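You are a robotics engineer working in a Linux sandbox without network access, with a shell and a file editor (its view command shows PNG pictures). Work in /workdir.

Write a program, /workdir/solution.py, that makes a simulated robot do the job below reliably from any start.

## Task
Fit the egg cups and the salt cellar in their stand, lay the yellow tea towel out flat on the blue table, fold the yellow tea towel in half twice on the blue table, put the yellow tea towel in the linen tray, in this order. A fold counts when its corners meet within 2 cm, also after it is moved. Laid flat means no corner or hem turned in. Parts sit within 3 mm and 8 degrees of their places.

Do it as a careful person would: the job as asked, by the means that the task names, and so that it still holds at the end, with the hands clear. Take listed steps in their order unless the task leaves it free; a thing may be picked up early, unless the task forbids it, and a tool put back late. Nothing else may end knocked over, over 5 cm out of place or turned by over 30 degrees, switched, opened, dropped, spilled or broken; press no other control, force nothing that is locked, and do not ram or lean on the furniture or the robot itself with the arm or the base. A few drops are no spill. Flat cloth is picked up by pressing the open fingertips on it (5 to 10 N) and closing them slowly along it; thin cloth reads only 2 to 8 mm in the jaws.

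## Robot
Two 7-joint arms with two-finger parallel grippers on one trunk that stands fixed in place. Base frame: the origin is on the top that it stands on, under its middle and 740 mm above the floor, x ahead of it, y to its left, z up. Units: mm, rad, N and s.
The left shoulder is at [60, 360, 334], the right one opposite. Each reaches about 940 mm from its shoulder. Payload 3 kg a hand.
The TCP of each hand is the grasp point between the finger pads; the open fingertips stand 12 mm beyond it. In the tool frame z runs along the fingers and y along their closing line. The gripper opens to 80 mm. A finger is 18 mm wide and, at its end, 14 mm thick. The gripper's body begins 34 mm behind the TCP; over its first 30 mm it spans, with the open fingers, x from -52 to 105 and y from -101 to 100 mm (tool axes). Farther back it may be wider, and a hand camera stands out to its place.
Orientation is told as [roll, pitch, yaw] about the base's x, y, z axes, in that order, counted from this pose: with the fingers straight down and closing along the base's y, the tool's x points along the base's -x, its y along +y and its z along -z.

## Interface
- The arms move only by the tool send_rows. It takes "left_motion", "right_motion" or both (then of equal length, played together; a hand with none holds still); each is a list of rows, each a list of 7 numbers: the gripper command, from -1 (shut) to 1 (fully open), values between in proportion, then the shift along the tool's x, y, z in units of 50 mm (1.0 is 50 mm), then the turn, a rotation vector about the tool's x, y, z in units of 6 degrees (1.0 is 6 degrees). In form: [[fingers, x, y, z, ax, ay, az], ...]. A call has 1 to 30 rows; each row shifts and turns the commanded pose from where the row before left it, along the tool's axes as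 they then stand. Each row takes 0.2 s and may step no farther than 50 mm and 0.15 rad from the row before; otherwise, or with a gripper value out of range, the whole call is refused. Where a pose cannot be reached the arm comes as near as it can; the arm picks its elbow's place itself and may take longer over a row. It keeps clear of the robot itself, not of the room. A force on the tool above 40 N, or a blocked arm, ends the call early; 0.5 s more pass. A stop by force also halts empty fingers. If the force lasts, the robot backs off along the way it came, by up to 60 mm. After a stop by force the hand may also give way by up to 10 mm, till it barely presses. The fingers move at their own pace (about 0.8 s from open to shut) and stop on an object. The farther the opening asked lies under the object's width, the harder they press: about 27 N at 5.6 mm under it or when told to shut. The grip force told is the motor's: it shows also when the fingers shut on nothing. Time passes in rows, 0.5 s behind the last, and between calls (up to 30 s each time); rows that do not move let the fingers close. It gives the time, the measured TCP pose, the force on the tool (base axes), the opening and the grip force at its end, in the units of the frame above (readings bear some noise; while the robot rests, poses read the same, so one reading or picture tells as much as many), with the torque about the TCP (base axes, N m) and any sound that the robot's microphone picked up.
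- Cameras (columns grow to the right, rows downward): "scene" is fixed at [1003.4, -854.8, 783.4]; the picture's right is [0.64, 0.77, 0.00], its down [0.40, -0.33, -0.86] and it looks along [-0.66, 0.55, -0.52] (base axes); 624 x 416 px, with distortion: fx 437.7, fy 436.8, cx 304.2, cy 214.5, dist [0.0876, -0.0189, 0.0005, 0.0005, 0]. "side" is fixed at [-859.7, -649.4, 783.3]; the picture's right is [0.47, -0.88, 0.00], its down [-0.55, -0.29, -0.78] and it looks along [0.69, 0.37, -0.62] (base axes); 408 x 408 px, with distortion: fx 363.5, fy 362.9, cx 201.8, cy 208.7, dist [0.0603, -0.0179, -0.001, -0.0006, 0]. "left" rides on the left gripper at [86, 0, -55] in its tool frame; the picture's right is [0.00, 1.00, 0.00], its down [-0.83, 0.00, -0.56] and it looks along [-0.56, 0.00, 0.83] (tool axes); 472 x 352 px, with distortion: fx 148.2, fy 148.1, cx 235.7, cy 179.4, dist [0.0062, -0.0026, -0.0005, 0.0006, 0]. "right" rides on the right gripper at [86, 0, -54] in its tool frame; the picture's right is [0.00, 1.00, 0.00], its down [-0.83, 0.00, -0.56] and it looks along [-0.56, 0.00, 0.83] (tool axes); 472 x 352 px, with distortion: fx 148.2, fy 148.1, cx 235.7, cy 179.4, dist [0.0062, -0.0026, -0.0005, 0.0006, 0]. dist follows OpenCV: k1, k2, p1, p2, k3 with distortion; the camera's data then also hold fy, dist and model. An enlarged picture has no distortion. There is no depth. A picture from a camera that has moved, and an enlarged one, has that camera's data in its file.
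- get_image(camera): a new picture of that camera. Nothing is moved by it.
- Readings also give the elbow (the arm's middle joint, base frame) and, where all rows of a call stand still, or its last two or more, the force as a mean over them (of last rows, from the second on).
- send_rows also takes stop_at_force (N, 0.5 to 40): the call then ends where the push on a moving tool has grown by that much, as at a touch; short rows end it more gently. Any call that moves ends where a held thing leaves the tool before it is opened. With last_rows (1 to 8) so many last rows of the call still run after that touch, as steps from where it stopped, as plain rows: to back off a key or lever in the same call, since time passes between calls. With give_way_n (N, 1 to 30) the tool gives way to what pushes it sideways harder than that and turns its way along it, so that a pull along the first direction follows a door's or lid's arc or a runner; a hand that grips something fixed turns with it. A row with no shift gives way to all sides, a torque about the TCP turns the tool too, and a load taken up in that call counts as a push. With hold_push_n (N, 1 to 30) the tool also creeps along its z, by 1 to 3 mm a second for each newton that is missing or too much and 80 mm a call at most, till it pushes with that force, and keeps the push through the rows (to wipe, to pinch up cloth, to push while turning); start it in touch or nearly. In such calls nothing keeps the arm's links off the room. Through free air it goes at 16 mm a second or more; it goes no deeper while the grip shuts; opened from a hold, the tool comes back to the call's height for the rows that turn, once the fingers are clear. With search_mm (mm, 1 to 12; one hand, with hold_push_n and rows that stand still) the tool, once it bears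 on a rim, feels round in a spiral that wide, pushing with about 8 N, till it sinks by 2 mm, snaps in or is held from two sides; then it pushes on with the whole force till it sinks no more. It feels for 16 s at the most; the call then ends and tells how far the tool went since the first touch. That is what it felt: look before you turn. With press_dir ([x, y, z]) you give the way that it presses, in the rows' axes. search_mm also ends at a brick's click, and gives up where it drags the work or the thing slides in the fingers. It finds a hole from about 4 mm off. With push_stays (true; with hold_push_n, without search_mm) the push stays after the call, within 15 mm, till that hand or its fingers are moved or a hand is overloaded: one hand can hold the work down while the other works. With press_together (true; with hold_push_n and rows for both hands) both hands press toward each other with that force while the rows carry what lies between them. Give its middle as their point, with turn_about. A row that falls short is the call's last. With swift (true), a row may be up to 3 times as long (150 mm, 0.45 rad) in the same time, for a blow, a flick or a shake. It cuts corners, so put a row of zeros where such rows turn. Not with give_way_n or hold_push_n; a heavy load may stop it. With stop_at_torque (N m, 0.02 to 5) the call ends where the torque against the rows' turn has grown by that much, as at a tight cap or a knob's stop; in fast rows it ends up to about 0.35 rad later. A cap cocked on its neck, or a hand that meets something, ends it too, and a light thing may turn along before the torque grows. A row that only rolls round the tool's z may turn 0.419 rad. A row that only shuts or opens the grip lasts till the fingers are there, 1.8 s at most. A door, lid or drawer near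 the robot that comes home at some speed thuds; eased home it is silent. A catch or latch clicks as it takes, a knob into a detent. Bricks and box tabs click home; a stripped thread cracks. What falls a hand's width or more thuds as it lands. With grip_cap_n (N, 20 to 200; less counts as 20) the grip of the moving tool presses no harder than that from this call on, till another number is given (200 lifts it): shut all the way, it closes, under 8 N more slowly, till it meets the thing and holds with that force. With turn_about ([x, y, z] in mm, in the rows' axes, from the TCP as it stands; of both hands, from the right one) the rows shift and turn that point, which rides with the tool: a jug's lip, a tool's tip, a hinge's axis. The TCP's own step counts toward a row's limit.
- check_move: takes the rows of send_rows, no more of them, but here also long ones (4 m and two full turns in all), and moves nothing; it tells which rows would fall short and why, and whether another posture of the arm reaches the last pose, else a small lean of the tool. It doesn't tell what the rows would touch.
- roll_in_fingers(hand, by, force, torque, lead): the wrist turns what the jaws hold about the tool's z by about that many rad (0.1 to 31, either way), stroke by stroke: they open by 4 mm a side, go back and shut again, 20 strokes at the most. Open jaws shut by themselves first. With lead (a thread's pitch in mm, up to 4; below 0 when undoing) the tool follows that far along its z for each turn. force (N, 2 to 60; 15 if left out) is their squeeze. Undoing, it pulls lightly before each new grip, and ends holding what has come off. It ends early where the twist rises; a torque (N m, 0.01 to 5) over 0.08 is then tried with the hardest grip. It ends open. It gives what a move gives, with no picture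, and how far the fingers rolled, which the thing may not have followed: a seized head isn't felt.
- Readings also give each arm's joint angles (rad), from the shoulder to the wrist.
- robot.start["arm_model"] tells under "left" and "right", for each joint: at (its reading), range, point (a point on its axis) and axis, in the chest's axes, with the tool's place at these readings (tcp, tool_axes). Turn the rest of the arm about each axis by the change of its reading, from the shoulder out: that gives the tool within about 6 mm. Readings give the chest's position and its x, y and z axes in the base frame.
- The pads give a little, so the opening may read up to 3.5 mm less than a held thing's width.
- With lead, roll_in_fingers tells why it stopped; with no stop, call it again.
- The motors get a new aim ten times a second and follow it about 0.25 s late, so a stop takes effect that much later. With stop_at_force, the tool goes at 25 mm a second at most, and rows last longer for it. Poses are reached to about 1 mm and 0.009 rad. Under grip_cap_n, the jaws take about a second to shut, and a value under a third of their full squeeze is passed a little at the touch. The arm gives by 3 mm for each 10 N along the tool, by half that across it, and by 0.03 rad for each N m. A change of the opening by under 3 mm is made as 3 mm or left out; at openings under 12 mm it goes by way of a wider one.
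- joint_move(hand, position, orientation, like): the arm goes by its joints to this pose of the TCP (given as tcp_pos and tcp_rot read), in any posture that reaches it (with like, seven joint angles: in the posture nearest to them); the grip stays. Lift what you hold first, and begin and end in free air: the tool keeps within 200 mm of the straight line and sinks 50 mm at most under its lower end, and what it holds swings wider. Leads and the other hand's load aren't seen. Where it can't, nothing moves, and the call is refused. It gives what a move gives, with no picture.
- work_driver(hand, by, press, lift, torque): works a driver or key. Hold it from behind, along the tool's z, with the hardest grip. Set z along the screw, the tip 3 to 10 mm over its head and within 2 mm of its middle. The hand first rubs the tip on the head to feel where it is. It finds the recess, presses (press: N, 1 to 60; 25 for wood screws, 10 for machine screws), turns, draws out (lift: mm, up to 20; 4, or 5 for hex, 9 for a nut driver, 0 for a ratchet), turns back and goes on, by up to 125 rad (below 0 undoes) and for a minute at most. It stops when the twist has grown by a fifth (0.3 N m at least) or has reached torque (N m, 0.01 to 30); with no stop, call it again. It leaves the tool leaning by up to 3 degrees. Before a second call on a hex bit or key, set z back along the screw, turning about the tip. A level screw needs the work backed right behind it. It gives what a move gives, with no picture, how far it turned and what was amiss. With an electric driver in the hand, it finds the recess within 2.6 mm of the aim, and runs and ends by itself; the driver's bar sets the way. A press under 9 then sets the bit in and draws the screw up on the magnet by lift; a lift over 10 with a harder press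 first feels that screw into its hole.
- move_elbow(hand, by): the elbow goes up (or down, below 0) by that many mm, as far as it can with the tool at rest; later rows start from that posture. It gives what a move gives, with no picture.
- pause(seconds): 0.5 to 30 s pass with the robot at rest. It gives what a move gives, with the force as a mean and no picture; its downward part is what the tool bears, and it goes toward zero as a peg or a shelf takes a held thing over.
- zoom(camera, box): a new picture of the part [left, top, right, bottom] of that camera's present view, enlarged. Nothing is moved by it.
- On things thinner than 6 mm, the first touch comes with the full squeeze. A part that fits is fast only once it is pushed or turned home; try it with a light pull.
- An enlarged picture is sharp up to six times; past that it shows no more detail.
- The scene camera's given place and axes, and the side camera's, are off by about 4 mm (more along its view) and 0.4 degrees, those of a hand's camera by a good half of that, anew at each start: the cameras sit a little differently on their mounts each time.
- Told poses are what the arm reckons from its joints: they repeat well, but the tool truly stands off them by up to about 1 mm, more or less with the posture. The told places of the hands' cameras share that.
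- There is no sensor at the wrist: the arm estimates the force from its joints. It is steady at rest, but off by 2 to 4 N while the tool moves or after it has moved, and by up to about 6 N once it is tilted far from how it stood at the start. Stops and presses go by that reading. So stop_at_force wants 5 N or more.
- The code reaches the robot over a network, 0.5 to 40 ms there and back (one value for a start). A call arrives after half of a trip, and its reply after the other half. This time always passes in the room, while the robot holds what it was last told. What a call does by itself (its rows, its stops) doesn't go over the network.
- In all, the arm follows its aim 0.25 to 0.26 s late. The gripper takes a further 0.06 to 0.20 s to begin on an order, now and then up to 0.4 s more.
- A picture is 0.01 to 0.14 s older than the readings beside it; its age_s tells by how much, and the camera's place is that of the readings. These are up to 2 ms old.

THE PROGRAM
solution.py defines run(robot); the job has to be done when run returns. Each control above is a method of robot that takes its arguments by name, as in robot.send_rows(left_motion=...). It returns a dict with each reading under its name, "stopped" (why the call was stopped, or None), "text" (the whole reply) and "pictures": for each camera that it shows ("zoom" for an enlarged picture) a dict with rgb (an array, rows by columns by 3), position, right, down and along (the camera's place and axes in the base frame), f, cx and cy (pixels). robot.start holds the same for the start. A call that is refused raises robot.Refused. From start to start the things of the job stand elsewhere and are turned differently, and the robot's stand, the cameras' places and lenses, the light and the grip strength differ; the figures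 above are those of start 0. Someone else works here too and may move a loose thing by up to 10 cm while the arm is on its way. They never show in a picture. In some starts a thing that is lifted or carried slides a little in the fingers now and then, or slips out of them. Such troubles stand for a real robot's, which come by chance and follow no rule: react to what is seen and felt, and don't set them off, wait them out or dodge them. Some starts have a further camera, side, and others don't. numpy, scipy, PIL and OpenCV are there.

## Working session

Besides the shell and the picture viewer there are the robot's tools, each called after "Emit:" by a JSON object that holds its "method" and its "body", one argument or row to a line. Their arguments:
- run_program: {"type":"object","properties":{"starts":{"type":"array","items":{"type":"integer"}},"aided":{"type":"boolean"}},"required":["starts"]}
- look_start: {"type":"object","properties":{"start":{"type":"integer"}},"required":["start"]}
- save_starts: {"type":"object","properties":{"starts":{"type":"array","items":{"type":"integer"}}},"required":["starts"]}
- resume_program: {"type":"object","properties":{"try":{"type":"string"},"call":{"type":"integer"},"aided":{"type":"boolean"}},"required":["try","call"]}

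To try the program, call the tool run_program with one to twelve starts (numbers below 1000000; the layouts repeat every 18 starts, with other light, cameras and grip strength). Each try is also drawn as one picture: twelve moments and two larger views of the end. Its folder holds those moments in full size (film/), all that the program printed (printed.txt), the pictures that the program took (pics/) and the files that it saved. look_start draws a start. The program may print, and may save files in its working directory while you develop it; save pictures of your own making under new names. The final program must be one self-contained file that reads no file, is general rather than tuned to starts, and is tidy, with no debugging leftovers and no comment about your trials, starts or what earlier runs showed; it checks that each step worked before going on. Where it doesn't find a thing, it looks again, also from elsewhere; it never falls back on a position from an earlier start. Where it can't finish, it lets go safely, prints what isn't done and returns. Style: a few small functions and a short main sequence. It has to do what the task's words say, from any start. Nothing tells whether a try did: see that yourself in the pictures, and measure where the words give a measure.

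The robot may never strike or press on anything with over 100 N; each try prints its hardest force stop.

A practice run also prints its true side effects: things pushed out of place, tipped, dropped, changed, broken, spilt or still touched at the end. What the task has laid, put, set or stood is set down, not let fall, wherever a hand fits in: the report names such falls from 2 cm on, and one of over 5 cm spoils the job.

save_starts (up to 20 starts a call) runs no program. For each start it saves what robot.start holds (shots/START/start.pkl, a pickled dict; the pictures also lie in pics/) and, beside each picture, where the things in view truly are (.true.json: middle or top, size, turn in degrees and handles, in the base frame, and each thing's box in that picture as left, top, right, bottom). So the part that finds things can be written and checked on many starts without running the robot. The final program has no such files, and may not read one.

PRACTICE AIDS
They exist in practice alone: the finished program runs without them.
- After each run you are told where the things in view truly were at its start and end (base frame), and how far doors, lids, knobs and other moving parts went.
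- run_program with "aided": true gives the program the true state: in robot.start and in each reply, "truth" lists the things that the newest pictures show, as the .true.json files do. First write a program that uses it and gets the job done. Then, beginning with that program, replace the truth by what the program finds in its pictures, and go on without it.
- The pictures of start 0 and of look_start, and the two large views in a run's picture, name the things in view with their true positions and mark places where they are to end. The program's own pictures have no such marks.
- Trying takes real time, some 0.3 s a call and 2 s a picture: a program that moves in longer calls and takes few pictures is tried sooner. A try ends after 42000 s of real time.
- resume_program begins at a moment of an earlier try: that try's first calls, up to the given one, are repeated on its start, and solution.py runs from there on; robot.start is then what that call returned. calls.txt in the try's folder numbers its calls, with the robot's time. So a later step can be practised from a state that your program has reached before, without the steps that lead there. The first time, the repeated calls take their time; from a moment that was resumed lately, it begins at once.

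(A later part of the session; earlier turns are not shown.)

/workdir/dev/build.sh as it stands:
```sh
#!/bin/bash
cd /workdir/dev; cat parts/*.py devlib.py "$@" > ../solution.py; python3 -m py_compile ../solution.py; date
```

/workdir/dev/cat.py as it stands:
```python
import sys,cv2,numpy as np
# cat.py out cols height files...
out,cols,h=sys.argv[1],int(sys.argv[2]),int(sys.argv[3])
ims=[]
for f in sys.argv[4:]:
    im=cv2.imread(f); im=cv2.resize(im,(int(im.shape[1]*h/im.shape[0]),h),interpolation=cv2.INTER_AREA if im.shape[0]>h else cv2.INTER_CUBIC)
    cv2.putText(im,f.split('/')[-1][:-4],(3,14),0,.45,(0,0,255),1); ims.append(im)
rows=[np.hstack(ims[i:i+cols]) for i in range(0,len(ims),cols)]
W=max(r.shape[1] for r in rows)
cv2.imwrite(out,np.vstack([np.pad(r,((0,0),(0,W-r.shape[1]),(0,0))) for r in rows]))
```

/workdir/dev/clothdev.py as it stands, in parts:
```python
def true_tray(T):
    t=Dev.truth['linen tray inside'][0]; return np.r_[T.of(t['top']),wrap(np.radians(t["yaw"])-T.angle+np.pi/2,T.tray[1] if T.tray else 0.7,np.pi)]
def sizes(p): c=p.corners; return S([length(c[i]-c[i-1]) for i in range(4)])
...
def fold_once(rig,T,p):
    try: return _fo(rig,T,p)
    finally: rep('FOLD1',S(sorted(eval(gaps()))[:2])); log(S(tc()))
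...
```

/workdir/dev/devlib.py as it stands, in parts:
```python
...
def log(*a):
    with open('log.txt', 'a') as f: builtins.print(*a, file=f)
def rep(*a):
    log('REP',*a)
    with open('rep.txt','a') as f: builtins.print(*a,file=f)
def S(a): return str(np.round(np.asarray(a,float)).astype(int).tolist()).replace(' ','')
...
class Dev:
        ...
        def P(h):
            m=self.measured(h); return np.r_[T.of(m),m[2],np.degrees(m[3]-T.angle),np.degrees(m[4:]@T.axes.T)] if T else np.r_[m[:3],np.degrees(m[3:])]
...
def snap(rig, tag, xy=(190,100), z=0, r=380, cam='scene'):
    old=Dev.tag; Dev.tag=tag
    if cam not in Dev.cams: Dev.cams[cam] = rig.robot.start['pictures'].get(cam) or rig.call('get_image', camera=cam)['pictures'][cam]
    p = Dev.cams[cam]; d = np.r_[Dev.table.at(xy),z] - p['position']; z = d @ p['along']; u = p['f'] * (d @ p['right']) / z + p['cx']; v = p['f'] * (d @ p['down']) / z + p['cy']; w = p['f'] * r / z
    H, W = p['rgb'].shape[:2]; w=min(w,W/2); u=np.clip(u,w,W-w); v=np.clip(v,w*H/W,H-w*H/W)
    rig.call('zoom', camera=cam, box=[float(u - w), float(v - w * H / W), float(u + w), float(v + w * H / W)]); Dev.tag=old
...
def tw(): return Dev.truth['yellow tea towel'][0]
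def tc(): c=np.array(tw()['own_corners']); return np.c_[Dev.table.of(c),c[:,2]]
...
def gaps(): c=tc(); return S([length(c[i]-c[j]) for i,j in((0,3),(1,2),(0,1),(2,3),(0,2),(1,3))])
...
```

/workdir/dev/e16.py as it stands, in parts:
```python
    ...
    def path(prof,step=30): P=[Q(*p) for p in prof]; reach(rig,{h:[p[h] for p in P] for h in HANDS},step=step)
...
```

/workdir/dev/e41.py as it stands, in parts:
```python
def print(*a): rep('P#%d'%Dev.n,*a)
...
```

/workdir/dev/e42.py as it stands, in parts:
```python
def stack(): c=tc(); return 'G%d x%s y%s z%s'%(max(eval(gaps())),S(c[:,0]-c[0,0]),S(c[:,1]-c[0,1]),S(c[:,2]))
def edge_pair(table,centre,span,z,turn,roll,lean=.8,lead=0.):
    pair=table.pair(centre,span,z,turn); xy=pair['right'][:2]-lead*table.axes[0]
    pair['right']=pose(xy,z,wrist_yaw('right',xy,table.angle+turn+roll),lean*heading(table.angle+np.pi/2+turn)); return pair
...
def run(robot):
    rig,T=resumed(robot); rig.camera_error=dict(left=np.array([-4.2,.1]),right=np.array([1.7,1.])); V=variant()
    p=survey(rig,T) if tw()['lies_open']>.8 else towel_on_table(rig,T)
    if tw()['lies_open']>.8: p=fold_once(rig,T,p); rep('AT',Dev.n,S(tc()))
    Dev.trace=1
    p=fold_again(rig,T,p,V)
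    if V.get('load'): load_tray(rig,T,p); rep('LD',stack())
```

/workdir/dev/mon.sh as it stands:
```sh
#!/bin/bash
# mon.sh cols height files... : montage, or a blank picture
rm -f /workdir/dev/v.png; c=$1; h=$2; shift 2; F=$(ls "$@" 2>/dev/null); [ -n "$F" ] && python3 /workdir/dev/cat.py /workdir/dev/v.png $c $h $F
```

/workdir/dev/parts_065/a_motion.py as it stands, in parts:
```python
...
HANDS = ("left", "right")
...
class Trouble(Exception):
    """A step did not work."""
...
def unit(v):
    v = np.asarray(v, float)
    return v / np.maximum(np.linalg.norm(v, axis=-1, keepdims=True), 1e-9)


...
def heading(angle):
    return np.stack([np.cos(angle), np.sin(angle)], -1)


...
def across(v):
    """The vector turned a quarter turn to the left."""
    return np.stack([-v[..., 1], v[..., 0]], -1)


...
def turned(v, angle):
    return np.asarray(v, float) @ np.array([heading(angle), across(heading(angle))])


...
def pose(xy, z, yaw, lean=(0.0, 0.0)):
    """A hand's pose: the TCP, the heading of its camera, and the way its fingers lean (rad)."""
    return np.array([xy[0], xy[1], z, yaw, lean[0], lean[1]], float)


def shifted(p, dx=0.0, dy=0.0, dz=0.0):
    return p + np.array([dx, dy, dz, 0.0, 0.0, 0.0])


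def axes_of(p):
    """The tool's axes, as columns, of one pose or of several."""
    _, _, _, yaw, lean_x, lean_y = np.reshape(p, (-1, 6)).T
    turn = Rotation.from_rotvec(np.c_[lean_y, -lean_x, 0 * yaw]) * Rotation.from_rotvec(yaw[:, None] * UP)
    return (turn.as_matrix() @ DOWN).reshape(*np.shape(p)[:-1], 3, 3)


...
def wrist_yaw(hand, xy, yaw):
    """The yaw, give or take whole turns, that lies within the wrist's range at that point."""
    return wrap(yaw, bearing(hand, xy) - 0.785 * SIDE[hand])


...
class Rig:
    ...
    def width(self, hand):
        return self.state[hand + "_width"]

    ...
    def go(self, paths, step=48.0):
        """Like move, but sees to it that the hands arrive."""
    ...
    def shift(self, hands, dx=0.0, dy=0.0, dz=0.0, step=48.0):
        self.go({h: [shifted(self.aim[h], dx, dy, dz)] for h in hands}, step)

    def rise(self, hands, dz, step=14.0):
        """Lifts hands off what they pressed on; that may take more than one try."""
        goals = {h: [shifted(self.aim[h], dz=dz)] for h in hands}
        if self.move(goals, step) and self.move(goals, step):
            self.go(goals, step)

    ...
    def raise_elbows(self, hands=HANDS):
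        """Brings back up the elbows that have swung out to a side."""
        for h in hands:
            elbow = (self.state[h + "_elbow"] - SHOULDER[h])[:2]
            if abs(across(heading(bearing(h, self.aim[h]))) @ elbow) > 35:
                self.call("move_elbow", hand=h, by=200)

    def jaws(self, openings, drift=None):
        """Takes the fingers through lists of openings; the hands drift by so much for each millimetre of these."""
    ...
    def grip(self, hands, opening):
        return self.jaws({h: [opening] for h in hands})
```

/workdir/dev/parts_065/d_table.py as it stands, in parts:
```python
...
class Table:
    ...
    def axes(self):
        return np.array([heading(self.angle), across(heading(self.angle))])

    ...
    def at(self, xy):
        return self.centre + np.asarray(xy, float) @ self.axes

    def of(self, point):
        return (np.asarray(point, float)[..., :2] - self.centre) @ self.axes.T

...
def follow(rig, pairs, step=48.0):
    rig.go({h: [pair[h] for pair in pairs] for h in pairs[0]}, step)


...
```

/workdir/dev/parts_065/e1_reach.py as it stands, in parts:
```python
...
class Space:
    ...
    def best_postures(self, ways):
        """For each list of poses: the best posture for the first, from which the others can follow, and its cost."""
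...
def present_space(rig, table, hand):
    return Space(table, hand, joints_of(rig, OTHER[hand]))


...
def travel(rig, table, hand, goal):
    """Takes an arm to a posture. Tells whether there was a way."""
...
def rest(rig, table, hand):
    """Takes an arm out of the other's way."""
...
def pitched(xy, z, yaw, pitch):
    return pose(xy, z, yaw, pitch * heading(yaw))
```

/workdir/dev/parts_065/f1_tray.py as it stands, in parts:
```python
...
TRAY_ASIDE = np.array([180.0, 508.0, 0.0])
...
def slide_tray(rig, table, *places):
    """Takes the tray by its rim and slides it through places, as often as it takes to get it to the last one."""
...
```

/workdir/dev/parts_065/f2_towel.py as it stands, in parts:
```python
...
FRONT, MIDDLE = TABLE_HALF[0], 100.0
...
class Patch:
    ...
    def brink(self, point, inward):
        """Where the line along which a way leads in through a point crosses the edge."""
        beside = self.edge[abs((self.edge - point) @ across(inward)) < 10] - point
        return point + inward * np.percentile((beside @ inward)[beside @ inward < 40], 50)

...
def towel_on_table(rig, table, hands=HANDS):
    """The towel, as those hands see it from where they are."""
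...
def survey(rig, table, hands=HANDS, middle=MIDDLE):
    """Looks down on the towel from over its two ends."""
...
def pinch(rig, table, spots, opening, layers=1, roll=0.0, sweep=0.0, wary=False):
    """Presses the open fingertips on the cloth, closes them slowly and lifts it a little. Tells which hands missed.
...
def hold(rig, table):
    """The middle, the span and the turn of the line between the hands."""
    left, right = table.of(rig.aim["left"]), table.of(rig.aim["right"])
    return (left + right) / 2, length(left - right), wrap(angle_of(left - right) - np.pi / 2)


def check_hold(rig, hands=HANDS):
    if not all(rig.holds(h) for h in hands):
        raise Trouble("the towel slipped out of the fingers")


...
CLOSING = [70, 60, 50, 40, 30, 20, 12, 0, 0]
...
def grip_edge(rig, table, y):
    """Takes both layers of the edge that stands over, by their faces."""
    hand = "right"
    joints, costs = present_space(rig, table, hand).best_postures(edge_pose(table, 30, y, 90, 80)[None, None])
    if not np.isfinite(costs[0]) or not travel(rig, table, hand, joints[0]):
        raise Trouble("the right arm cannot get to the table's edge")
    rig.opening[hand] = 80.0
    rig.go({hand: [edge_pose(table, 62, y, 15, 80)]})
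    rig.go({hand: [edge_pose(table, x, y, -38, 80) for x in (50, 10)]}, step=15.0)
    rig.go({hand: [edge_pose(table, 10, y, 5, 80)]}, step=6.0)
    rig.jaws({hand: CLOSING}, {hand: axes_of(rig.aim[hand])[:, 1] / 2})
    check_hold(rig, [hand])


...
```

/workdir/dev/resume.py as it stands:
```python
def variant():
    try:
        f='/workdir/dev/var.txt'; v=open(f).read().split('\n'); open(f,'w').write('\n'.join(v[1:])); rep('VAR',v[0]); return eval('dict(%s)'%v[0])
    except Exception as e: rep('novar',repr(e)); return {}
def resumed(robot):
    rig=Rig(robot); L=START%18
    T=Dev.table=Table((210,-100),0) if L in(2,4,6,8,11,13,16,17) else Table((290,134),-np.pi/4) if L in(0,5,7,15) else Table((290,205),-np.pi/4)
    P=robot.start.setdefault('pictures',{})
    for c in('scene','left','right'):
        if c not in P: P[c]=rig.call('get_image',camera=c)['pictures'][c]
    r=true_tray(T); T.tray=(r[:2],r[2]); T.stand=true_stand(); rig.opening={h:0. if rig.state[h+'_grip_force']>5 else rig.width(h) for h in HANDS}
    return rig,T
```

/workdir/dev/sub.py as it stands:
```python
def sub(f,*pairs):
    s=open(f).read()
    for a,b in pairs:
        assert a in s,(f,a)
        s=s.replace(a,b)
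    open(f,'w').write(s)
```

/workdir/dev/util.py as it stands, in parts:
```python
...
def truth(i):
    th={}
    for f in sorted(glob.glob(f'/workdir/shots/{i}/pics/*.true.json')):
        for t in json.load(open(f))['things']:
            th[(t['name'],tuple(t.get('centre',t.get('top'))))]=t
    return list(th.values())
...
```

```bash
cd /workdir/dev; cat > e43.py <<'E'
def stack(): c=tc(); return 'G%d x%s y%s z%s'%(max(eval(gaps())),S(c[:,0]),S(c[:,1]),S(c[:,2]))
def edge_pose(table, x, y, z, opening, lean=(-.8,0)):
    xy = table.at((FRONT + x, y))
    p = pose(xy, z, wrist_yaw("right", xy, np.pi / 2 + table.angle), np.array(lean) @ table.axes)
    return shifted(p, *axes_of(p) @ [0.0, opening / 2, -12.0])
def grip_edge(rig, table, y, lean=(-.8,0)):
    hand = "right"
    joints, costs = present_space(rig, table, hand).best_postures(edge_pose(table, 30, y, 90, 80,lean)[None, None])
    if not np.isfinite(costs[0]) or not travel(rig, table, hand, joints[0]): raise Trouble("the right arm cannot get to the table's edge")
    rig.opening[hand] = 80.0
    rig.go({hand: [edge_pose(table, 62, y, 15, 80,lean)]})
    rig.go({hand: [edge_pose(table, x, y, -38, 80,lean) for x in (50, 10)]}, step=15.0)
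    rig.go({hand: [edge_pose(table, 10, y, 5, 80,lean)]}, step=6.0)
    rig.jaws({hand: CLOSING}, {hand: axes_of(rig.aim[hand])[:, 1] / 2})
    check_hold(rig, [hand])
def fold_again(rig,table,patch,V):
    c=patch.corners; rep('patch',S(c))
    along=unit(c[0]-c[3]); way=-across(along); point=patch.brink(c[3]+22*way,along)+9*along
    rig.go({"right": [table.pose("right", (300, c[2,1]-120), 300, np.pi / 2)], "left": [table.pose("left", point, 200, 0.0)]})
    if pinch(rig,table,{'left':(point,along)},42.,layers=2,roll=.09,sweep=-1.): raise Trouble('missed')
    rig.shift(['left'],dz=-22); rep('left',stack())
    grip_edge(rig,table,c[2,1]+18); rep('grips',Dev.n,rig.width('left'),rig.width('right'),stack()); snap(rig,'grip',(330,-120),0,110)
    a={h:np.r_[table.of(rig.aim[h]),rig.aim[h][2]] for h in HANDS}
    b={'left':np.r_[c[0]+(a['left'][:2]-c[3])*[1,-1],22],'right':np.r_[a['right'][0]+c[0,0]-c[3,0]+V.get('dx',0),c[1,1]-18+V.get('dy',0),V.get('z',20)]}
    yaw0=rig.aim['right'][3]; path={h:[] for h in HANDS}; pw=V.get('p',1.4); lean1=np.array(V.get('lean',(-.65,.2)))
    for u in np.linspace(-1,1,13)[1:]:
        k=(u+1)/2; up=V.get('H',135)*(1-abs(u)**pw)**(1/pw); P={h:a[h]+(b[h]-a[h])*k for h in HANDS}
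        path['left'].append(pitched(table.at(P['left'][:2]),P['left'][2]+up*.92,rig.aim['left'][3],0))
        path['right'].append(pose(table.at(P['right'][:2]),P['right'][2]+up,yaw0-np.interp(u,(-1,-.6,.4,1),(0,1.1,1.7,V.get('roll',2.7))),((1-k)*np.array((-.8,0))+k*lean1)@table.axes))
    rig.go({h:p[:6] for h,p in path.items()},24.); rep('top',stack()); snap(rig,'top',(300,30),50,220)
    rig.go({h:p[6:] for h,p in path.items()},24.); rep('laid',stack(),rig.width('right')); snap(rig,'laid',(330,150),0,110)
    rig.jaws({'left':[24.],'right':[V.get('open',16.)]}); rep('open',stack())
    rig.go({'right':[shifted(rig.aim['right'],*np.r_[45*table.axes[0],15])],'left':[shifted(rig.aim['left'],dz=30)]},14.)
    patch=survey(rig,table); rep('F2',stack(),sizes(patch)); snap(rig,'folded',(290,110),0,160)
    return patch
def load_tray(rig,table,patch,V):
    c=patch.corners; slide_tray(rig, table, (145.0, 420.0, 0.1), (135.0, 415.0, np.pi / 2), (40.0, 380.0, np.pi / 2), np.array((10,60,np.pi/2))); rest(rig,table,'left')
    h='right'; y=c[1,1]-V.get('in',80); grip_edge(rig,table,y,(-.75,.15)); rep('grip',rig.width(h),stack())
    a=rig.aim[h]; yaw=a[3]
    rig.go({h:[pose(table.at((x,y)),z,yaw,l*table.axes[0]) for x,z,l in((380,80,-.5),(290,200,0),(230,310,0))]},30.); rep('hang',stack()); snap(rig,'lhang',(230,100),180,200)
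    centre,angle=table.tray; P=lambda u,z,l=0: pose(table.at(centre+turned((u,0),angle)),z,yaw+angle,l*heading(angle+table.angle))
    rig.go({h:[P(-135,315)]},30.); rep('over',stack()); snap(rig,'lover',centre,150,220)
    rig.go({h:[P(-135,262),P(-100,228),P(95,45),P(108,26)]},24.); rep('laid',stack())
    rig.grip([h],24.); rig.rise([h],100); snap(rig,'loaded',table.tray[0],0,220); rep('LD',stack())
@guarded
def run(robot):
    rig,T=resumed(robot); rig.camera_error=dict(left=np.array([-4.2,.1]),right=np.array([1.7,1.])); V=variant()
    p=survey(rig,T) if tw()['lies_open']>.8 else towel_on_table(rig,T)
    if tw()['lies_open']>.8: p=fold_once(rig,T,p); rep('AT',Dev.n,S(tc()))
    p=fold_again(rig,T,p,V)
    if V.get('load'): load_tray(rig,T,p,V)
E
echo "load=1" > var.txt; ./build.sh cupdev.py clothdev.py resume.py e43.py; sed -n '336,340p' ../runs/066_start115/calls.txt | cut -c1-100; wc -l ../runs/066_start115/calls.txt
```

```text
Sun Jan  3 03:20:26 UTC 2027
336 542.4 s send_rows
337 542.5 s zoom
338 542.5 s zoom
339 545.6 s send_rows
340 546.7 s send_rows
361 ../runs/066_start115/calls.txt
```

Emit:
{"method": "resume_program", "body": {
  "try": "066_start115",
  "call": 338,
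  "aided": true
}}

```text
start 115: the program ran to its end; ended at 656 s after 64 calls; force stops 1, the hardest at 53 N; side effects: none; picture: runs/067_start115/film.png
truly, at the start (base frame, mm): egg cup stand middle [238.0, -251.0, 8.0], turned -89.0 degrees; banded egg cup middle [-16.0, -155.0, 26.0], turned 48.0 degrees; banded egg cup middle [132.0, -134.0, 26.0], turned 50.0 degrees; banded egg cup middle [337.0, -92.0, 26.0], turned -60.0 degrees; banded egg cup middle [78.0, -209.0, 26.0], turned -65.0 degrees; blue salt cellar middle [414.0, -118.0, 35.0], turned 86.0 degrees; yellow tea towel middle [-417.0, -422.0, 23.0], its own corners [[-261.0, -449.0, 1.0], [-377.0, -443.0, 1.0], [-454.0, -329.0, 24.0], [-500.0, -543.0, 1.0]], 25% lying open; linen tray inside top [625.0, 361.0, 5.0], turned -117.0 degrees
truly, at the end (base frame, mm): egg cup stand middle [241.0, -248.0, 8.0], turned -89.0 degrees; banded egg cup middle [279.0, -207.0, 34.0], turned 3.0 degrees; banded egg cup middle [202.0, -289.0, 34.0], turned 171.0 degrees; banded egg cup middle [281.0, -288.0, 34.0], turned -150.0 degrees; banded egg cup middle [199.0, -208.0, 34.0], turned -50.0 degrees; blue salt cellar middle [241.0, -248.0, 43.0], turned 116.0 degrees; yellow tea towel middle [382.0, 188.0, 14.0], its own corners [[397.0, 319.0, 22.0], [435.0, 298.0, 6.0], [402.0, 327.0, 16.0], [384.0, 321.0, 12.0]], 23% lying open; blue table top [290.0, 134.0, 0.0], turned -135.0 degrees; linen tray inside top [338.0, 172.0, 5.0], turned -45.0 degrees; linen tray middle [338.0, 172.0, 15.0], turned 135.0 degrees
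```

```bash
cd /workdir/dev; R=$(ls -d ../runs/* | tail -1); cat $R/rep.txt | cut -c1-160; ./mon.sh 3 300 $R/s*{grip,top,laid,folded,lhang,lover,loaded}_s.png
```

```text
VAR load=1
patch [[155,205],[372,201],[372,-158],[152,-156]]
p l1.7/31
left G358 x[396,399,404,401] y[-153,200,195,-158] z[-15,-17,-9,-6]
grips 21 1.7 4.3 G353 x[401,399,404,399] y[-147,200,195,-151] z[24,-17,-9,25]
top G268 x[395,398,405,393] y[19,209,204,20] z[169,-19,-11,170]
laid G53 x[398,405,409,400] y[190,213,210,190] z[34,-13,1,34] 4.3
open G57 x[405,400,406,408] y[192,215,210,192] z[31,-21,-13,30]
sv#35 A0.21
F2 G13 x[403,397,402,404] y[207,214,211,212] z[-12,-22,-17,-15] [182,210,180,204]
tray #50 [8,61,90]
grip 8.6 G33 x[416,401,416,416] y[196,194,200,204] z[5,-24,-4,-4]
hang G60 x[249,269,266,267] y[204,168,194,201] z[316,273,307,305]
over G61 x[-62,-32,-53,-59] y[-56,-27,-35,-35] z[326,282,313,310]
laid G58 x[-48,-6,-46,-60] y[199,215,212,197] z[29,7,28,16]
LD G56 x[-54,-13,-57,-65] y[207,219,216,199] z[22,6,16,12]
```

View /workdir/dev/v.png

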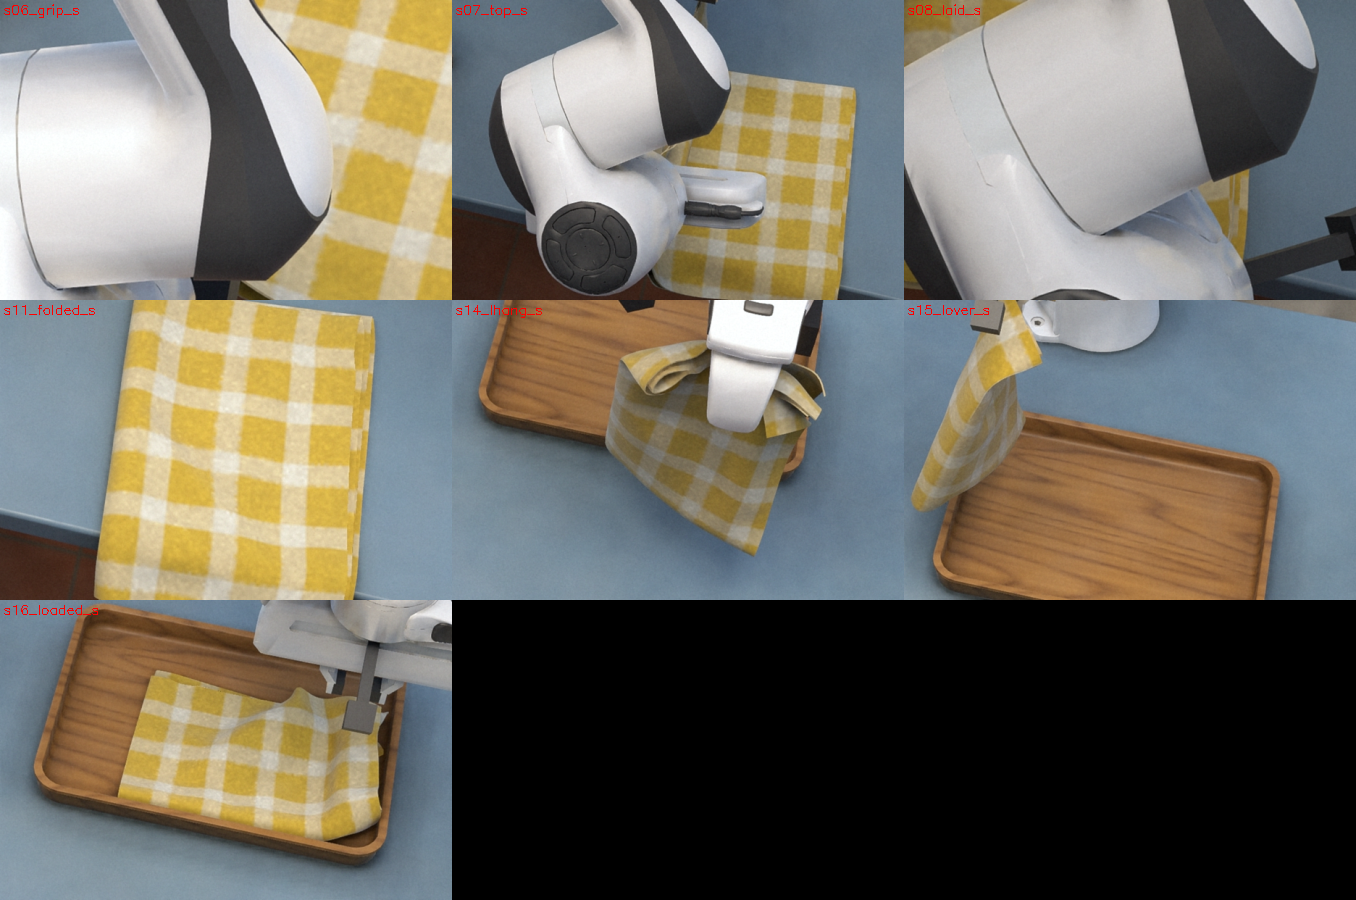

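```bash
cd /workdir/dev; python3 - <<'E'
s=open('e43.py').read()
i=s.index('def load_tray'); j=s.index('@guarded')
s=s[:i]+'''def edge_pair(table,centre,span,z,turn,lean):
    pair=table.pair(centre,span,z,turn); xy=pair['right'][:2]
    pair['right']=pose(xy,z,wrist_yaw('right',xy,table.angle+turn),lean*heading(table.angle+np.pi/2+turn)); return pair
def load_tray(rig,table,patch,V):
    c=patch.corners; slide_tray(rig, table, (145.0, 420.0, 0.1), (135.0, 415.0, np.pi / 2), (40.0, 380.0, np.pi / 2), np.array((10,70,np.pi/2))); rep('AT',Dev.n,S(c))
    along=unit(c[2]-c[3]); inward=across(along); point=patch.brink(c[3]+22*along,inward)+9*inward
    rig.go({"left": [table.pose("left", point, 200, 0.0)]})
    if pinch(rig,table,{'left':(point,inward)},42.,layers=3,roll=.09,sweep=-1.): raise Trouble('missed')
    rig.shift(['left'],dz=-22); rep('left',stack())
    grip_edge(rig,table,c[2,1]+V.get('in',22)); rep('grips',Dev.n,rig.width('left'),rig.width('right'),stack())
    centre,span,turn=hold(rig,table); span+=2
    follow(rig,[edge_pair(table,centre+d,span,z,turn,l) for d,z,l in(((-5,25),90,.7),((-20,70),225,.5))],30.); rig.raise_elbows(); centre=centre+(-20,70)
    (x,y),angle=table.tray; y-=4; out=np.array([FRONT+55,y])
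    follow(rig,[edge_pair(table,centre+(out-centre)*k*k,span,225,turn*(1-k),.5) for k in np.linspace(0,1,7)[1:]],40.); rig.raise_elbows()
    rep('hang',stack(),rig.width('right')); snap(rig,'lhang',(430,70),130,200)
    follow(rig,[edge_pair(table,np.array([a,y]),span,z,0,.4) for a,z in((out[0],93),(FRONT-10,75),(270,55),(190,60))],28.); rep('drawn',stack()); snap(rig,'lover',(250,70),30,220)
    follow(rig,[edge_pair(table,table.tray[0]+turned((-4.,i),angle),span,z,angle-np.pi/2,.35) for i,z in((-145,75),(-80,85),(20,70),(55,45),(68,30))],20.); rep('laid',stack())
    rig.jaws({'left':[24.],'right':[18.]}); rig.rise(HANDS,100); snap(rig,'loaded',table.tray[0],0,220); rep('LD',stack())
'''+s[j:]
open('e43.py','w').write(s)
E
echo "load=1,H=150" > var.txt; ./build.sh cupdev.py clothdev.py resume.py e43.py
```

```text
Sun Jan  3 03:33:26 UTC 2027
```

Emit:
{"method": "resume_program", "body": {
  "try": "066_start115",
  "call": 338,
  "aided": true
}}

```text
start 115: the program ran to its end; ended at 543 s after 3 calls; force stops 0; side effects: none; picture: runs/068_start115/film.png
truly, at the start (base frame, mm): egg cup stand middle [238.0, -251.0, 8.0], turned -89.0 degrees; banded egg cup middle [-16.0, -155.0, 26.0], turned 48.0 degrees; banded egg cup middle [132.0, -134.0, 26.0], turned 50.0 degrees; banded egg cup middle [337.0, -92.0, 26.0], turned -60.0 degrees; banded egg cup middle [78.0, -209.0, 26.0], turned -65.0 degrees; blue salt cellar middle [414.0, -118.0, 35.0], turned 86.0 degrees; yellow tea towel middle [-417.0, -422.0, 23.0], its own corners [[-261.0, -449.0, 1.0], [-377.0, -443.0, 1.0], [-454.0, -329.0, 24.0], [-500.0, -543.0, 1.0]], 25% lying open; linen tray inside top [625.0, 361.0, 5.0], turned -117.0 degrees
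truly, at the end (base frame, mm): egg cup stand middle [241.0, -248.0, 8.0], turned -89.0 degrees; banded egg cup middle [279.0, -207.0, 34.0], turned 3.0 degrees; banded egg cup middle [202.0, -289.0, 34.0], turned 171.0 degrees; banded egg cup middle [281.0, -288.0, 34.0], turned -150.0 degrees; banded egg cup middle [199.0, -208.0, 34.0], turned -50.0 degrees; blue salt cellar middle [241.0, -248.0, 43.0], turned 116.0 degrees; yellow tea towel middle [507.0, -50.0, 0.0], its own corners [[463.0, -256.0, -16.0], [713.0, -7.0, -16.0], [712.0, -14.0, -8.0], [465.0, -261.0, -7.0]], 49% lying open; blue table top [290.0, 134.0, 0.0], turned -135.0 degrees
```

```bash
cd /workdir/dev; R=$(ls -d ../runs/* | tail -1); cat $R/rep.txt | cut -c1-160; ./mon.sh 2 300 $R/s*{folded,lhang,lover,loaded}_s.png
```

```text
EXC #3 KeyError('linen tray inside') ['resumed', 'true_tray']
```

View /workdir/dev/v.png

```text
The path /workdir/dev/v.png does not exist. Please provide a valid path.
```

```bash
cd /workdir/dev; python3 - <<'E'
from sub import sub
sub('resume.py',("r=true_tray(T);","r=true_tray(T) if 'linen tray inside' in Dev.truth else TRAY_ASIDE;"))
sub('clothdev.py',("    t=Dev.truth['linen tray inside'][0]; return","    if 'linen tray inside' not in Dev.truth: return np.r_[T.tray]\n    t=Dev.truth['linen tray inside'][0]; return"))
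E
echo "load=1,H=150" > var.txt; ./build.sh cupdev.py clothdev.py resume.py e43.py
```

```text
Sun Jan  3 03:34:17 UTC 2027
```

Emit:
{"method": "resume_program", "body": {
  "try": "066_start115",
  "call": 338,
  "aided": true
}}

```text
start 115: the program ran to its end; ended at 674 s after 75 calls; force stops 0; side effects: none; picture: runs/069_start115/film.png
truly, at the start (base frame, mm): egg cup stand middle [238.0, -251.0, 8.0], turned -89.0 degrees; banded egg cup middle [-16.0, -155.0, 26.0], turned 48.0 degrees; banded egg cup middle [132.0, -134.0, 26.0], turned 50.0 degrees; banded egg cup middle [337.0, -92.0, 26.0], turned -60.0 degrees; banded egg cup middle [78.0, -209.0, 26.0], turned -65.0 degrees; blue salt cellar middle [414.0, -118.0, 35.0], turned 86.0 degrees; yellow tea towel middle [-417.0, -422.0, 23.0], its own corners [[-261.0, -449.0, 1.0], [-377.0, -443.0, 1.0], [-454.0, -329.0, 24.0], [-500.0, -543.0, 1.0]], 25% lying open; linen tray inside top [625.0, 361.0, 5.0], turned -117.0 degrees
truly, at the end (base frame, mm): egg cup stand middle [241.0, -248.0, 8.0], turned -89.0 degrees; banded egg cup middle [279.0, -207.0, 34.0], turned 3.0 degrees; banded egg cup middle [202.0, -289.0, 34.0], turned 171.0 degrees; banded egg cup middle [281.0, -288.0, 34.0], turned -150.0 degrees; banded egg cup middle [199.0, -208.0, 34.0], turned -50.0 degrees; blue salt cellar middle [241.0, -248.0, 43.0], turned 116.0 degrees; yellow tea towel middle [331.0, 165.0, 9.0], its own corners [[288.0, 33.0, 12.0], [292.0, 17.0, 6.0], [290.0, 19.0, 10.0], [304.0, 26.0, 9.0]], 26% lying open; blue table top [290.0, 134.0, 0.0], turned -135.0 degrees; linen tray inside top [340.0, 177.0, 5.0], turned -45.0 degrees; linen tray middle [340.0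, 177.0, 15.0], turned 135.0 degrees
```

```bash
cd /workdir/dev; R=$(ls -d ../runs/* | tail -1); cat $R/rep.txt | cut -c1-160; ./mon.sh 2 300 $R/s*{folded,lhang,lover,loaded}_s.png
```

```text
VAR load=1,H=150
patch [[155,205],[372,201],[372,-158],[152,-156]]
p l1.3/30
left G357 x[397,398,404,401] y[-153,201,195,-156] z[-15,-17,-10,-6]
grips 23 1.3 4.0 G351 x[402,398,404,400] y[-143,201,195,-147] z[26,-17,-9,26]
top G276 x[401,398,404,398] y[20,211,207,21] z[180,-18,-10,182]
laid G60 x[401,398,407,402] y[184,214,211,186] z[34,-18,-7,34] 3.6
open G58 x[406,397,404,408] y[187,214,209,190] z[32,-19,-10,29]
sv#35 A0.21
F2 G14 x[402,395,399,400] y[204,214,210,210] z[-15,-20,-15,-14] [182,208,182,200]
tray #49 [6,66,90]
AT 49 [[161,195],[369,210],[375,28],[176,13]]
p l3.0/12
left G16 x[402,397,400,400] y[195,206,202,202] z[-5,-15,-9,-6]
grips 66 3.0 5.0 G15 x[411,407,407,405] y[194,205,202,202] z[-2,-11,-4,-2]
hang G43 x[442,419,431,440] y[-69,-86,-87,-63] z[129,97,109,106] 4.6
drawn G21 x[300,316,313,317] y[-74,-83,-83,-68] z[10,1,6,4]
laid G22 x[70,85,83,87] y[-73,-83,-82,-68] z[19,6,10,9]
LD G18 x[71,85,82,87] y[-73,-81,-81,-66] z[12,6,10,9]
```

View /workdir/dev/v.png

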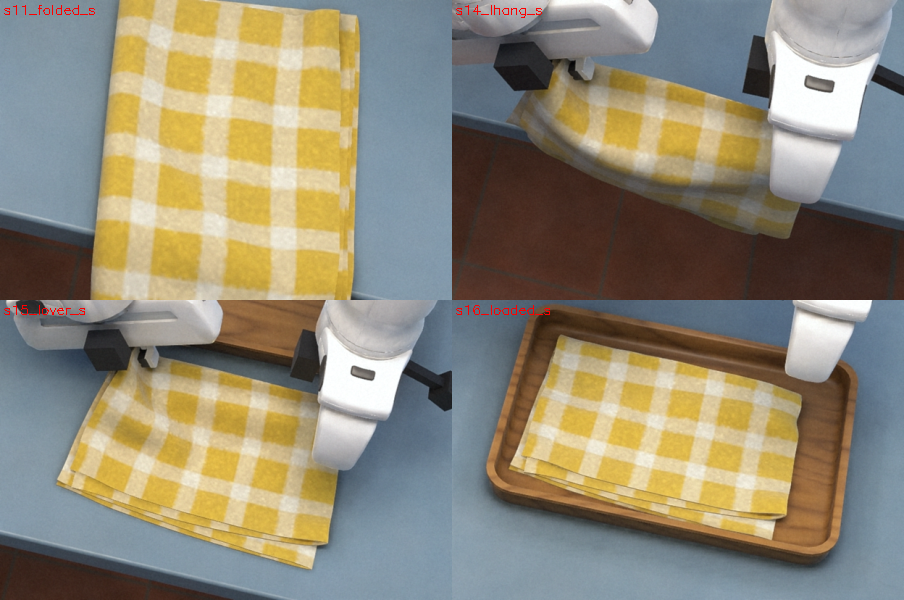

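```bash
cd /workdir/dev; cat > t29.py <<'E'
import sys,re,glob,numpy as np,collections
rows=[]
for d in sorted(glob.glob('/workdir/runs/06[5]_start*')+glob.glob('/workdir/runs/057_start*')):
    L=[l for l in open(d+'/log.txt') if re.match(r'#\d+ (send|joint)|>> ',l)]; tag=''
    for i,l in enumerate(L):
        if l.startswith('>>'):
            if l[3:].strip() not in('pinch','survey','travel'): tag=l[3:].strip()
            continue
        m=re.search(r'row (\d+) \((\w+) hand\): the force on the tool passed its limit at (\d+)',l)
        if not m or int(m[3])<58: continue
        h=m[2][0]; out=[]
        for x in [x for x in L[max(0,i-6):i+1] if x[0]=='#'][-4:]:
            g=re.search(r' %s \[(\S+) (\S+) (\S+) (\S+) (\S+) (\S+)\] F\[(\S+),(\S+),(\S+)\] w([\d.]+)'%h,x)
            if g: out.append('%s/%s/w%d'%(g[3],g[9],float(g[10])))
        g=re.search(r' %s \[(\S+) (\S+) (\S+) (\S+) (\S+) (\S+)\]'%h,l)
        print(d[-12:-9],d[-3:],l.split()[0],tag[:11],h,'row',m[1],m[3]+'N','xy %d,%d'%(float(g[1]),float(g[2])),'ln %d'%np.hypot(float(g[5]),float(g[6])),*out)
E
python3 t29.py; grep -h "passed its limit" ../runs/065_start17*/log.txt | head -1 | grep -o "stopped.*"; cat ../runs/065_start*/log.txt | grep -c '^>> pinch$'
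```

```text
057 156 #816 pinch_middl l row 1 58N xy -13,97 ln 0 15.1/1/w57 14.6/1/w57 14.9/0/w57 15.1/2/w57
057 157 #379 pinch_corne l row 1 60N xy 30,330 ln 29 15.6/6/w50 15.6/12/w29 15.7/12/w29 17.7/1/w25
057 158 #668 pinch_middl l row 1 62N xy -17,99 ln 0 14.6/1/w58 13.8/7/w48 14.2/1/w48 14.6/0/w40
057 161 #408 press_corne r row 1 58N xy 19,-139 ln 34 17.0/3/w0 16.8/6/w0 16.7/12/w0 17.9/2/w0
057 162 #522 pinch_corne r row 1 58N xy 41,-156 ln 1 13.4/6/w49 13.4/6/w49 15.0/2/w15 14.9/0/w15
057 162 #573 pinch_middl l row 2 58N xy 0,101 ln 0 13.8/34/w57 14.9/3/w42 14.7/3/w42 14.1/3/w31
057 162 #588 pinch_middl l row 1 80N xy 5,101 ln 0 14.9/1/w57 14.1/7/w57 14.3/2/w57 13.9/15/w47
057 163 #462 pinch_corne r row 1 72N xy 221,-151 ln 0 16.8/1/w50 14.8/0/w50 14.1/36/w50 15.4/3/w47
057 163 #953 see_tray l row 12 59N xy 241,373 ln 0 52.6/1/w31 29.5/2/w31 29.6/2/w3 28.1/1/w8
057 167 #709 pinch_corne r row 5 58N xy 45,-138 ln 1 15.0/0/w49 13.9/2/w49 13.9/6/w49 14.3/4/w17
057 167 #896 pinch_middl l row 2 62N xy 11,95 ln 0 14.1/1/w58 13.7/6/w58 14.0/1/w58 14.3/0/w42
057 167 #897 pinch_middl l row 1 62N xy 10,95 ln 0 13.7/6/w58 14.0/1/w58 14.3/0/w42 14.8/0/w42
065 168 #716 pinch_corne l row 2 62N xy 27,309 ln 22 16.3/1/w49 15.9/11/w49 15.8/9/w49 15.8/18/w33
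065 169 #354 pinch_corne r row 5 65N xy 23,-147 ln 1 13.4/4/w50 13.3/7/w50 13.3/8/w50 14.1/1/w17
065 170 #321 pinch_middl l row 1 64N xy -2,99 ln 0 15.2/1/w57 14.4/1/w57 14.1/5/w57 14.3/2/w57
065 172 #128 fetch_towel r row 1 66N xy -6,-737 ln 0 15.4/3/w56 14.9/6/w56 14.7/30/w56 15.2/5/w46
065 172 #265 pinch_tip l row 1 79N xy 234,28 ln 0 43.4/2/w50 28.2/22/w49 27.6/25/w49 17.2/2/w50
065 172 #428 stretch l row 1 63N xy 46,340 ln 1 390.7/0/w2 390.1/0/w2 45.0/29/w2 45.7/1/w2
065 174 #407 pinch_middl l row 1 58N xy 7,104 ln 0 14.0/6/w57 14.3/1/w58 14.1/2/w50 14.0/7/w50
065 174 #778 pinch_middl l row 1 64N xy 19,83 ln 0 15.2/-1/w58 14.3/0/w58 14.3/2/w58 15.2/1/w58
065 175 #420 pinch_corne l row 1 81N xy 17,335 ln 32 16.0/4/w50 15.8/12/w49 15.8/17/w49 17.2/3/w44
065 175 #421 pinch_corne r row 1 67N xy 48,-140 ln 30 16.2/8/w49 16.2/10/w49 17.1/0/w44 17.4/1/w44
065 175 #727 pinch_corne r row 8 60N xy 55,-128 ln 25 17.3/0/w50 16.2/1/w50 16.2/1/w50 16.8/0/w3
065 175 #853 pinch_corne r row 2 87N xy 86,-170 ln 27 16.2/1/w49 16.1/8/w49 16.1/8/w49 17.1/1/w37
065 175 #854 pinch_corne r row 1 62N xy 86,-170 ln 27 16.1/8/w49 16.1/8/w49 17.1/1/w37 16.7/1/w37
065 175 #856 pinch_corne r row 1 62N xy 86,-169 ln 27 17.1/1/w37 16.7/1/w37 16.7/14/w2 16.4/33/w2
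065 175 #950 pinch_corne r row 1 60N xy 19,-145 ln 35 16.3/12/w49 16.7/2/w44 16.3/8/w43 16.4/2/w39
065 178 #357 pinch_corne r row 2 84N xy 13,-132 ln 32 16.1/6/w50 15.9/12/w50 15.9/12/w50 16.8/3/w43
065 178 #360 pinch_corne l row 1 71N xy 19,342 ln 34 17.0/1/w36 16.6/2/w36 16.2/20/w2 16.6/1/w2
065 179 #362 pinch_corne l row 1 63N xy 101,354 ln 19 15.6/5/w50 15.5/8/w50 15.5/8/w50 16.8/1/w43
065 179 #443 pinch_corne r row 2 62N xy 16,-140 ln 35 16.6/2/w50 16.1/8/w49 16.1/10/w49 17.0/1/w37
stopped in row 1 (left hand): the force on the tool passed its limit at 64 N (the readings
248
```

```bash
cd /workdir/dev; cat > t30.py <<'E'
import sys,re,glob,numpy as np,collections
R=[]
for d in sorted(glob.glob('/workdir/runs/06[5]_start*')+glob.glob('/workdir/runs/057_start*')+glob.glob('/workdir/runs/051_start*')):
    T=open(d+'/log.txt').read()
    for m in re.finditer(r'>> pinch\n(.*?)REP (p\S*) ([^\n]*)',T,re.S):
        L=[l for l in m[1].split('\n') if re.match(r'#\d+ send',l)]
        if len(L)>40: continue
        for h in 'lr':
            if not re.search(r'(^| )%s[\dX]'%h,m[3]): continue
            ok=h+'X' not in m[3]
            S=[(re.search(r' %s \[(\S+) (\S+) (\S+) (\S+) (\S+) (\S+)\] F\[(\S+),(\S+),(\S+)\] w([\d.]+)'%h,l),l) for l in L]; S=[(g,l) for g,l in S if g]
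            if not S: continue
            w0=float(S[0][0][10]); k=next((i for i,(g,l) in enumerate(S) if float(g[10])<w0-3),None)
            if not k: continue
            sp=[int(x[1]) for g,l in S for x in [re.search(r'\(%s\w+ hand\): the force on the tool passed its limit at (\d+)'%h,l)] if x]
            g=S[k-1][0]; R.append((m[2],h,np.hypot(float(g[5]),float(g[6])),int(g[9])-int(S[0][0][9]),max(sp,default=0),ok,float(g[1]),k))
print(len(R))
for name,f in [('lean<10',lambda r:r[2]<10),('lean>10',lambda r:r[2]>=10)]:
    for lo,hi in((-9,2),(3,4),(5,6),(7,8),(9,11),(12,99)):
        X=[r for r in R if f(r) and lo<=r[3]<=hi and r[0]!='pfol']
        if X: print(name,lo,hi,len(X),'spike %.2f'%np.mean([r[4]>0 for r in X]),'>57 %.2f'%np.mean([r[4]>57 for r in X]),'ok %.2f'%np.mean([r[5] for r in X]))
for lo,hi in((-99,60),(60,200),(200,999)):
  for l in(0,1):
    X=[r for r in R if lo<=r[6]<hi and (r[2]>10)==l]
    if X: print('x',lo,hi,l,len(X),'spike %.2f'%np.mean([r[4]>0 for r in X]),'>57 %.2f'%np.mean([r[4]>57 for r in X]),'ok %.2f'%np.mean([r[5] for r in X]))
X=[r for r in R if r[4]]; print('ok after spike',np.mean([r[5] for r in X]),np.histogram([r[4] for r in X],range(40,101,10))[0])
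E
python3 t30.py
```

```text
704
lean<10 -9 2 61 spike 0.41 >57 0.18 ok 0.84
lean<10 3 4 156 spike 0.04 >57 0.01 ok 0.88
lean<10 5 6 244 spike 0.05 >57 0.00 ok 0.92
lean<10 7 8 99 spike 0.05 >57 0.00 ok 0.93
lean<10 9 11 24 spike 0.12 >57 0.04 ok 0.96
lean<10 12 99 11 spike 0.45 >57 0.18 ok 0.91
lean>10 -9 2 19 spike 0.32 >57 0.11 ok 0.89
lean>10 3 4 2 spike 0.50 >57 0.00 ok 0.50
lean>10 5 6 3 spike 0.00 >57 0.00 ok 1.00
lean>10 7 8 6 spike 0.83 >57 0.50 ok 1.00
lean>10 9 11 11 spike 0.73 >57 0.45 ok 0.91
lean>10 12 99 3 spike 1.00 >57 0.67 ok 1.00
x -99 60 0 129 spike 0.29 >57 0.10 ok 0.98
x -99 60 1 30 spike 0.53 >57 0.30 ok 0.93
x 60 200 0 146 spike 0.09 >57 0.01 ok 0.99
x 60 200 1 11 spike 0.45 >57 0.27 ok 1.00
x 200 999 0 385 spike 0.02 >57 0.01 ok 0.86
x 200 999 1 3 spike 0.67 >57 0.00 ok 0.33
ok after spike 0.9506172839506173 [21 38 12  6  4  0]
```

```bash
cd /workdir/dev; grep -E '^#(40[89]|41[0-9]|42[0-3]) send' ../runs/065_start175/log.txt | sed -E 's/ q\[[^]]*\] e\[[^]]*\]//g; s/the force on the tool passed its limit at//; s/\(the read.*//; s/send_rows //' | cut -c1-200
```

```text
#408 t 637.4 l [190.2 315.1 299.9 -90.2 -0.1 0.1] F[0,0,1] w40.0/0.1 r [190.5 -115.1 300.2 90.3 0.0 0.0] F[-1,0,-1] w40.0/0.1 
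#411 t 639.3 l [16.7 337.4 129.3 -86.4 -2.2 40.3] F[0,1,2] w40.0/0.1 r [47.8 -142.8 130.2 93.9 2.6 -38.9] F[0,0,0] w40.0/0.1 
#412 t 641.3 l [17.7 337.1 99.5 -86.3 -2.4 40.1] F[0,0,3] w49.9/0.0 r [48.1 -142.6 99.9 93.9 2.6 -38.8] F[0,-1,1] w49.9/0.0 
#414 t 643.3 l [17.3 336.5 43.1 -86.1 -0.8 32.6] F[0,1,2] w49.9/0.1 r [47.4 -141.9 44.0 93.5 3.3 -30.3] F[0,-1,1] w49.9/0.0 
#415 t 644.8 l [17.7 336.8 18.9 -86.2 -0.8 32.5] F[0,2,3] w49.9/0.0 r [47.5 -142.6 19.7 93.6 3.4 -30.4] F[1,-1,0] w49.9/0.2 
#416 t 645.5 l [17.8 336.9 17.1 -86.1 -0.8 32.6] F[0,2,1] w49.9/0.1 r [47.5 -142.6 18.0 93.6 3.4 -30.3] F[0,-1,0] w49.9/0.1 
#417 t 646.3 l [18.0 336.6 16.0 -86.1 -0.8 32.6] F[0,2,4] w50.2/0.4 r [47.7 -142.5 16.6 93.6 3.4 -30.3] F[-1,-2,1] w49.9/0.0 
#418 t 647.0 l [18.2 336.5 15.8 -86.1 -0.8 32.6] F[0,3,12] w49.9/0.1 r [47.7 -142.3 16.2 93.6 3.4 -30.3] F[1,-2,8] w49.9/0.1 
#419 t 647.7 l [18.2 336.5 15.8 -86.2 -0.8 32.6] F[-1,3,17] w49.9/0.0 r [47.8 -142.1 16.2 93.5 3.4 -30.4] F[0,-2,10] w49.9/0.0 
#420 t 648.7 l [17.9 335.0 17.2 -86.1 -1.1 32.6] F[0,2,3] w44.0/0.0 r [48.4 -141.0 17.1 93.4 3.2 -30.3] F[-1,-2,0] w44.0/0.1 stopped in row 1 (left hand):  81 N 
#421 t 649.3 l [18.4 334.6 17.6 -86.2 -0.8 32.5] F[0,0,5] w44.0/0.1 r [48.5 -140.8 17.4 93.7 3.6 -30.3] F[0,0,1] w44.0/0.1 stopped in row 1 (right hand):  67 N 
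#422 t 649.8 l [18.2 335.6 16.4 -86.2 -0.7 32.5] F[0,2,2] w39.1/0.7 r [48.3 -140.7 17.5 93.7 3.6 -30.3] F[0,-2,0] w36.0/0.0 stopped in row 1 (right hand):  40 N 
#423 t 651.5 l [18.4 335.3 16.6 -86.3 -0.6 32.5] F[0,2,1] w39.1/0.1 r [48.5 -139.8 17.7 93.7 3.8 -30.3] F[-2,-1,1] w36.0/0.1 stopped in row 1 (right hand):  41 N 
```

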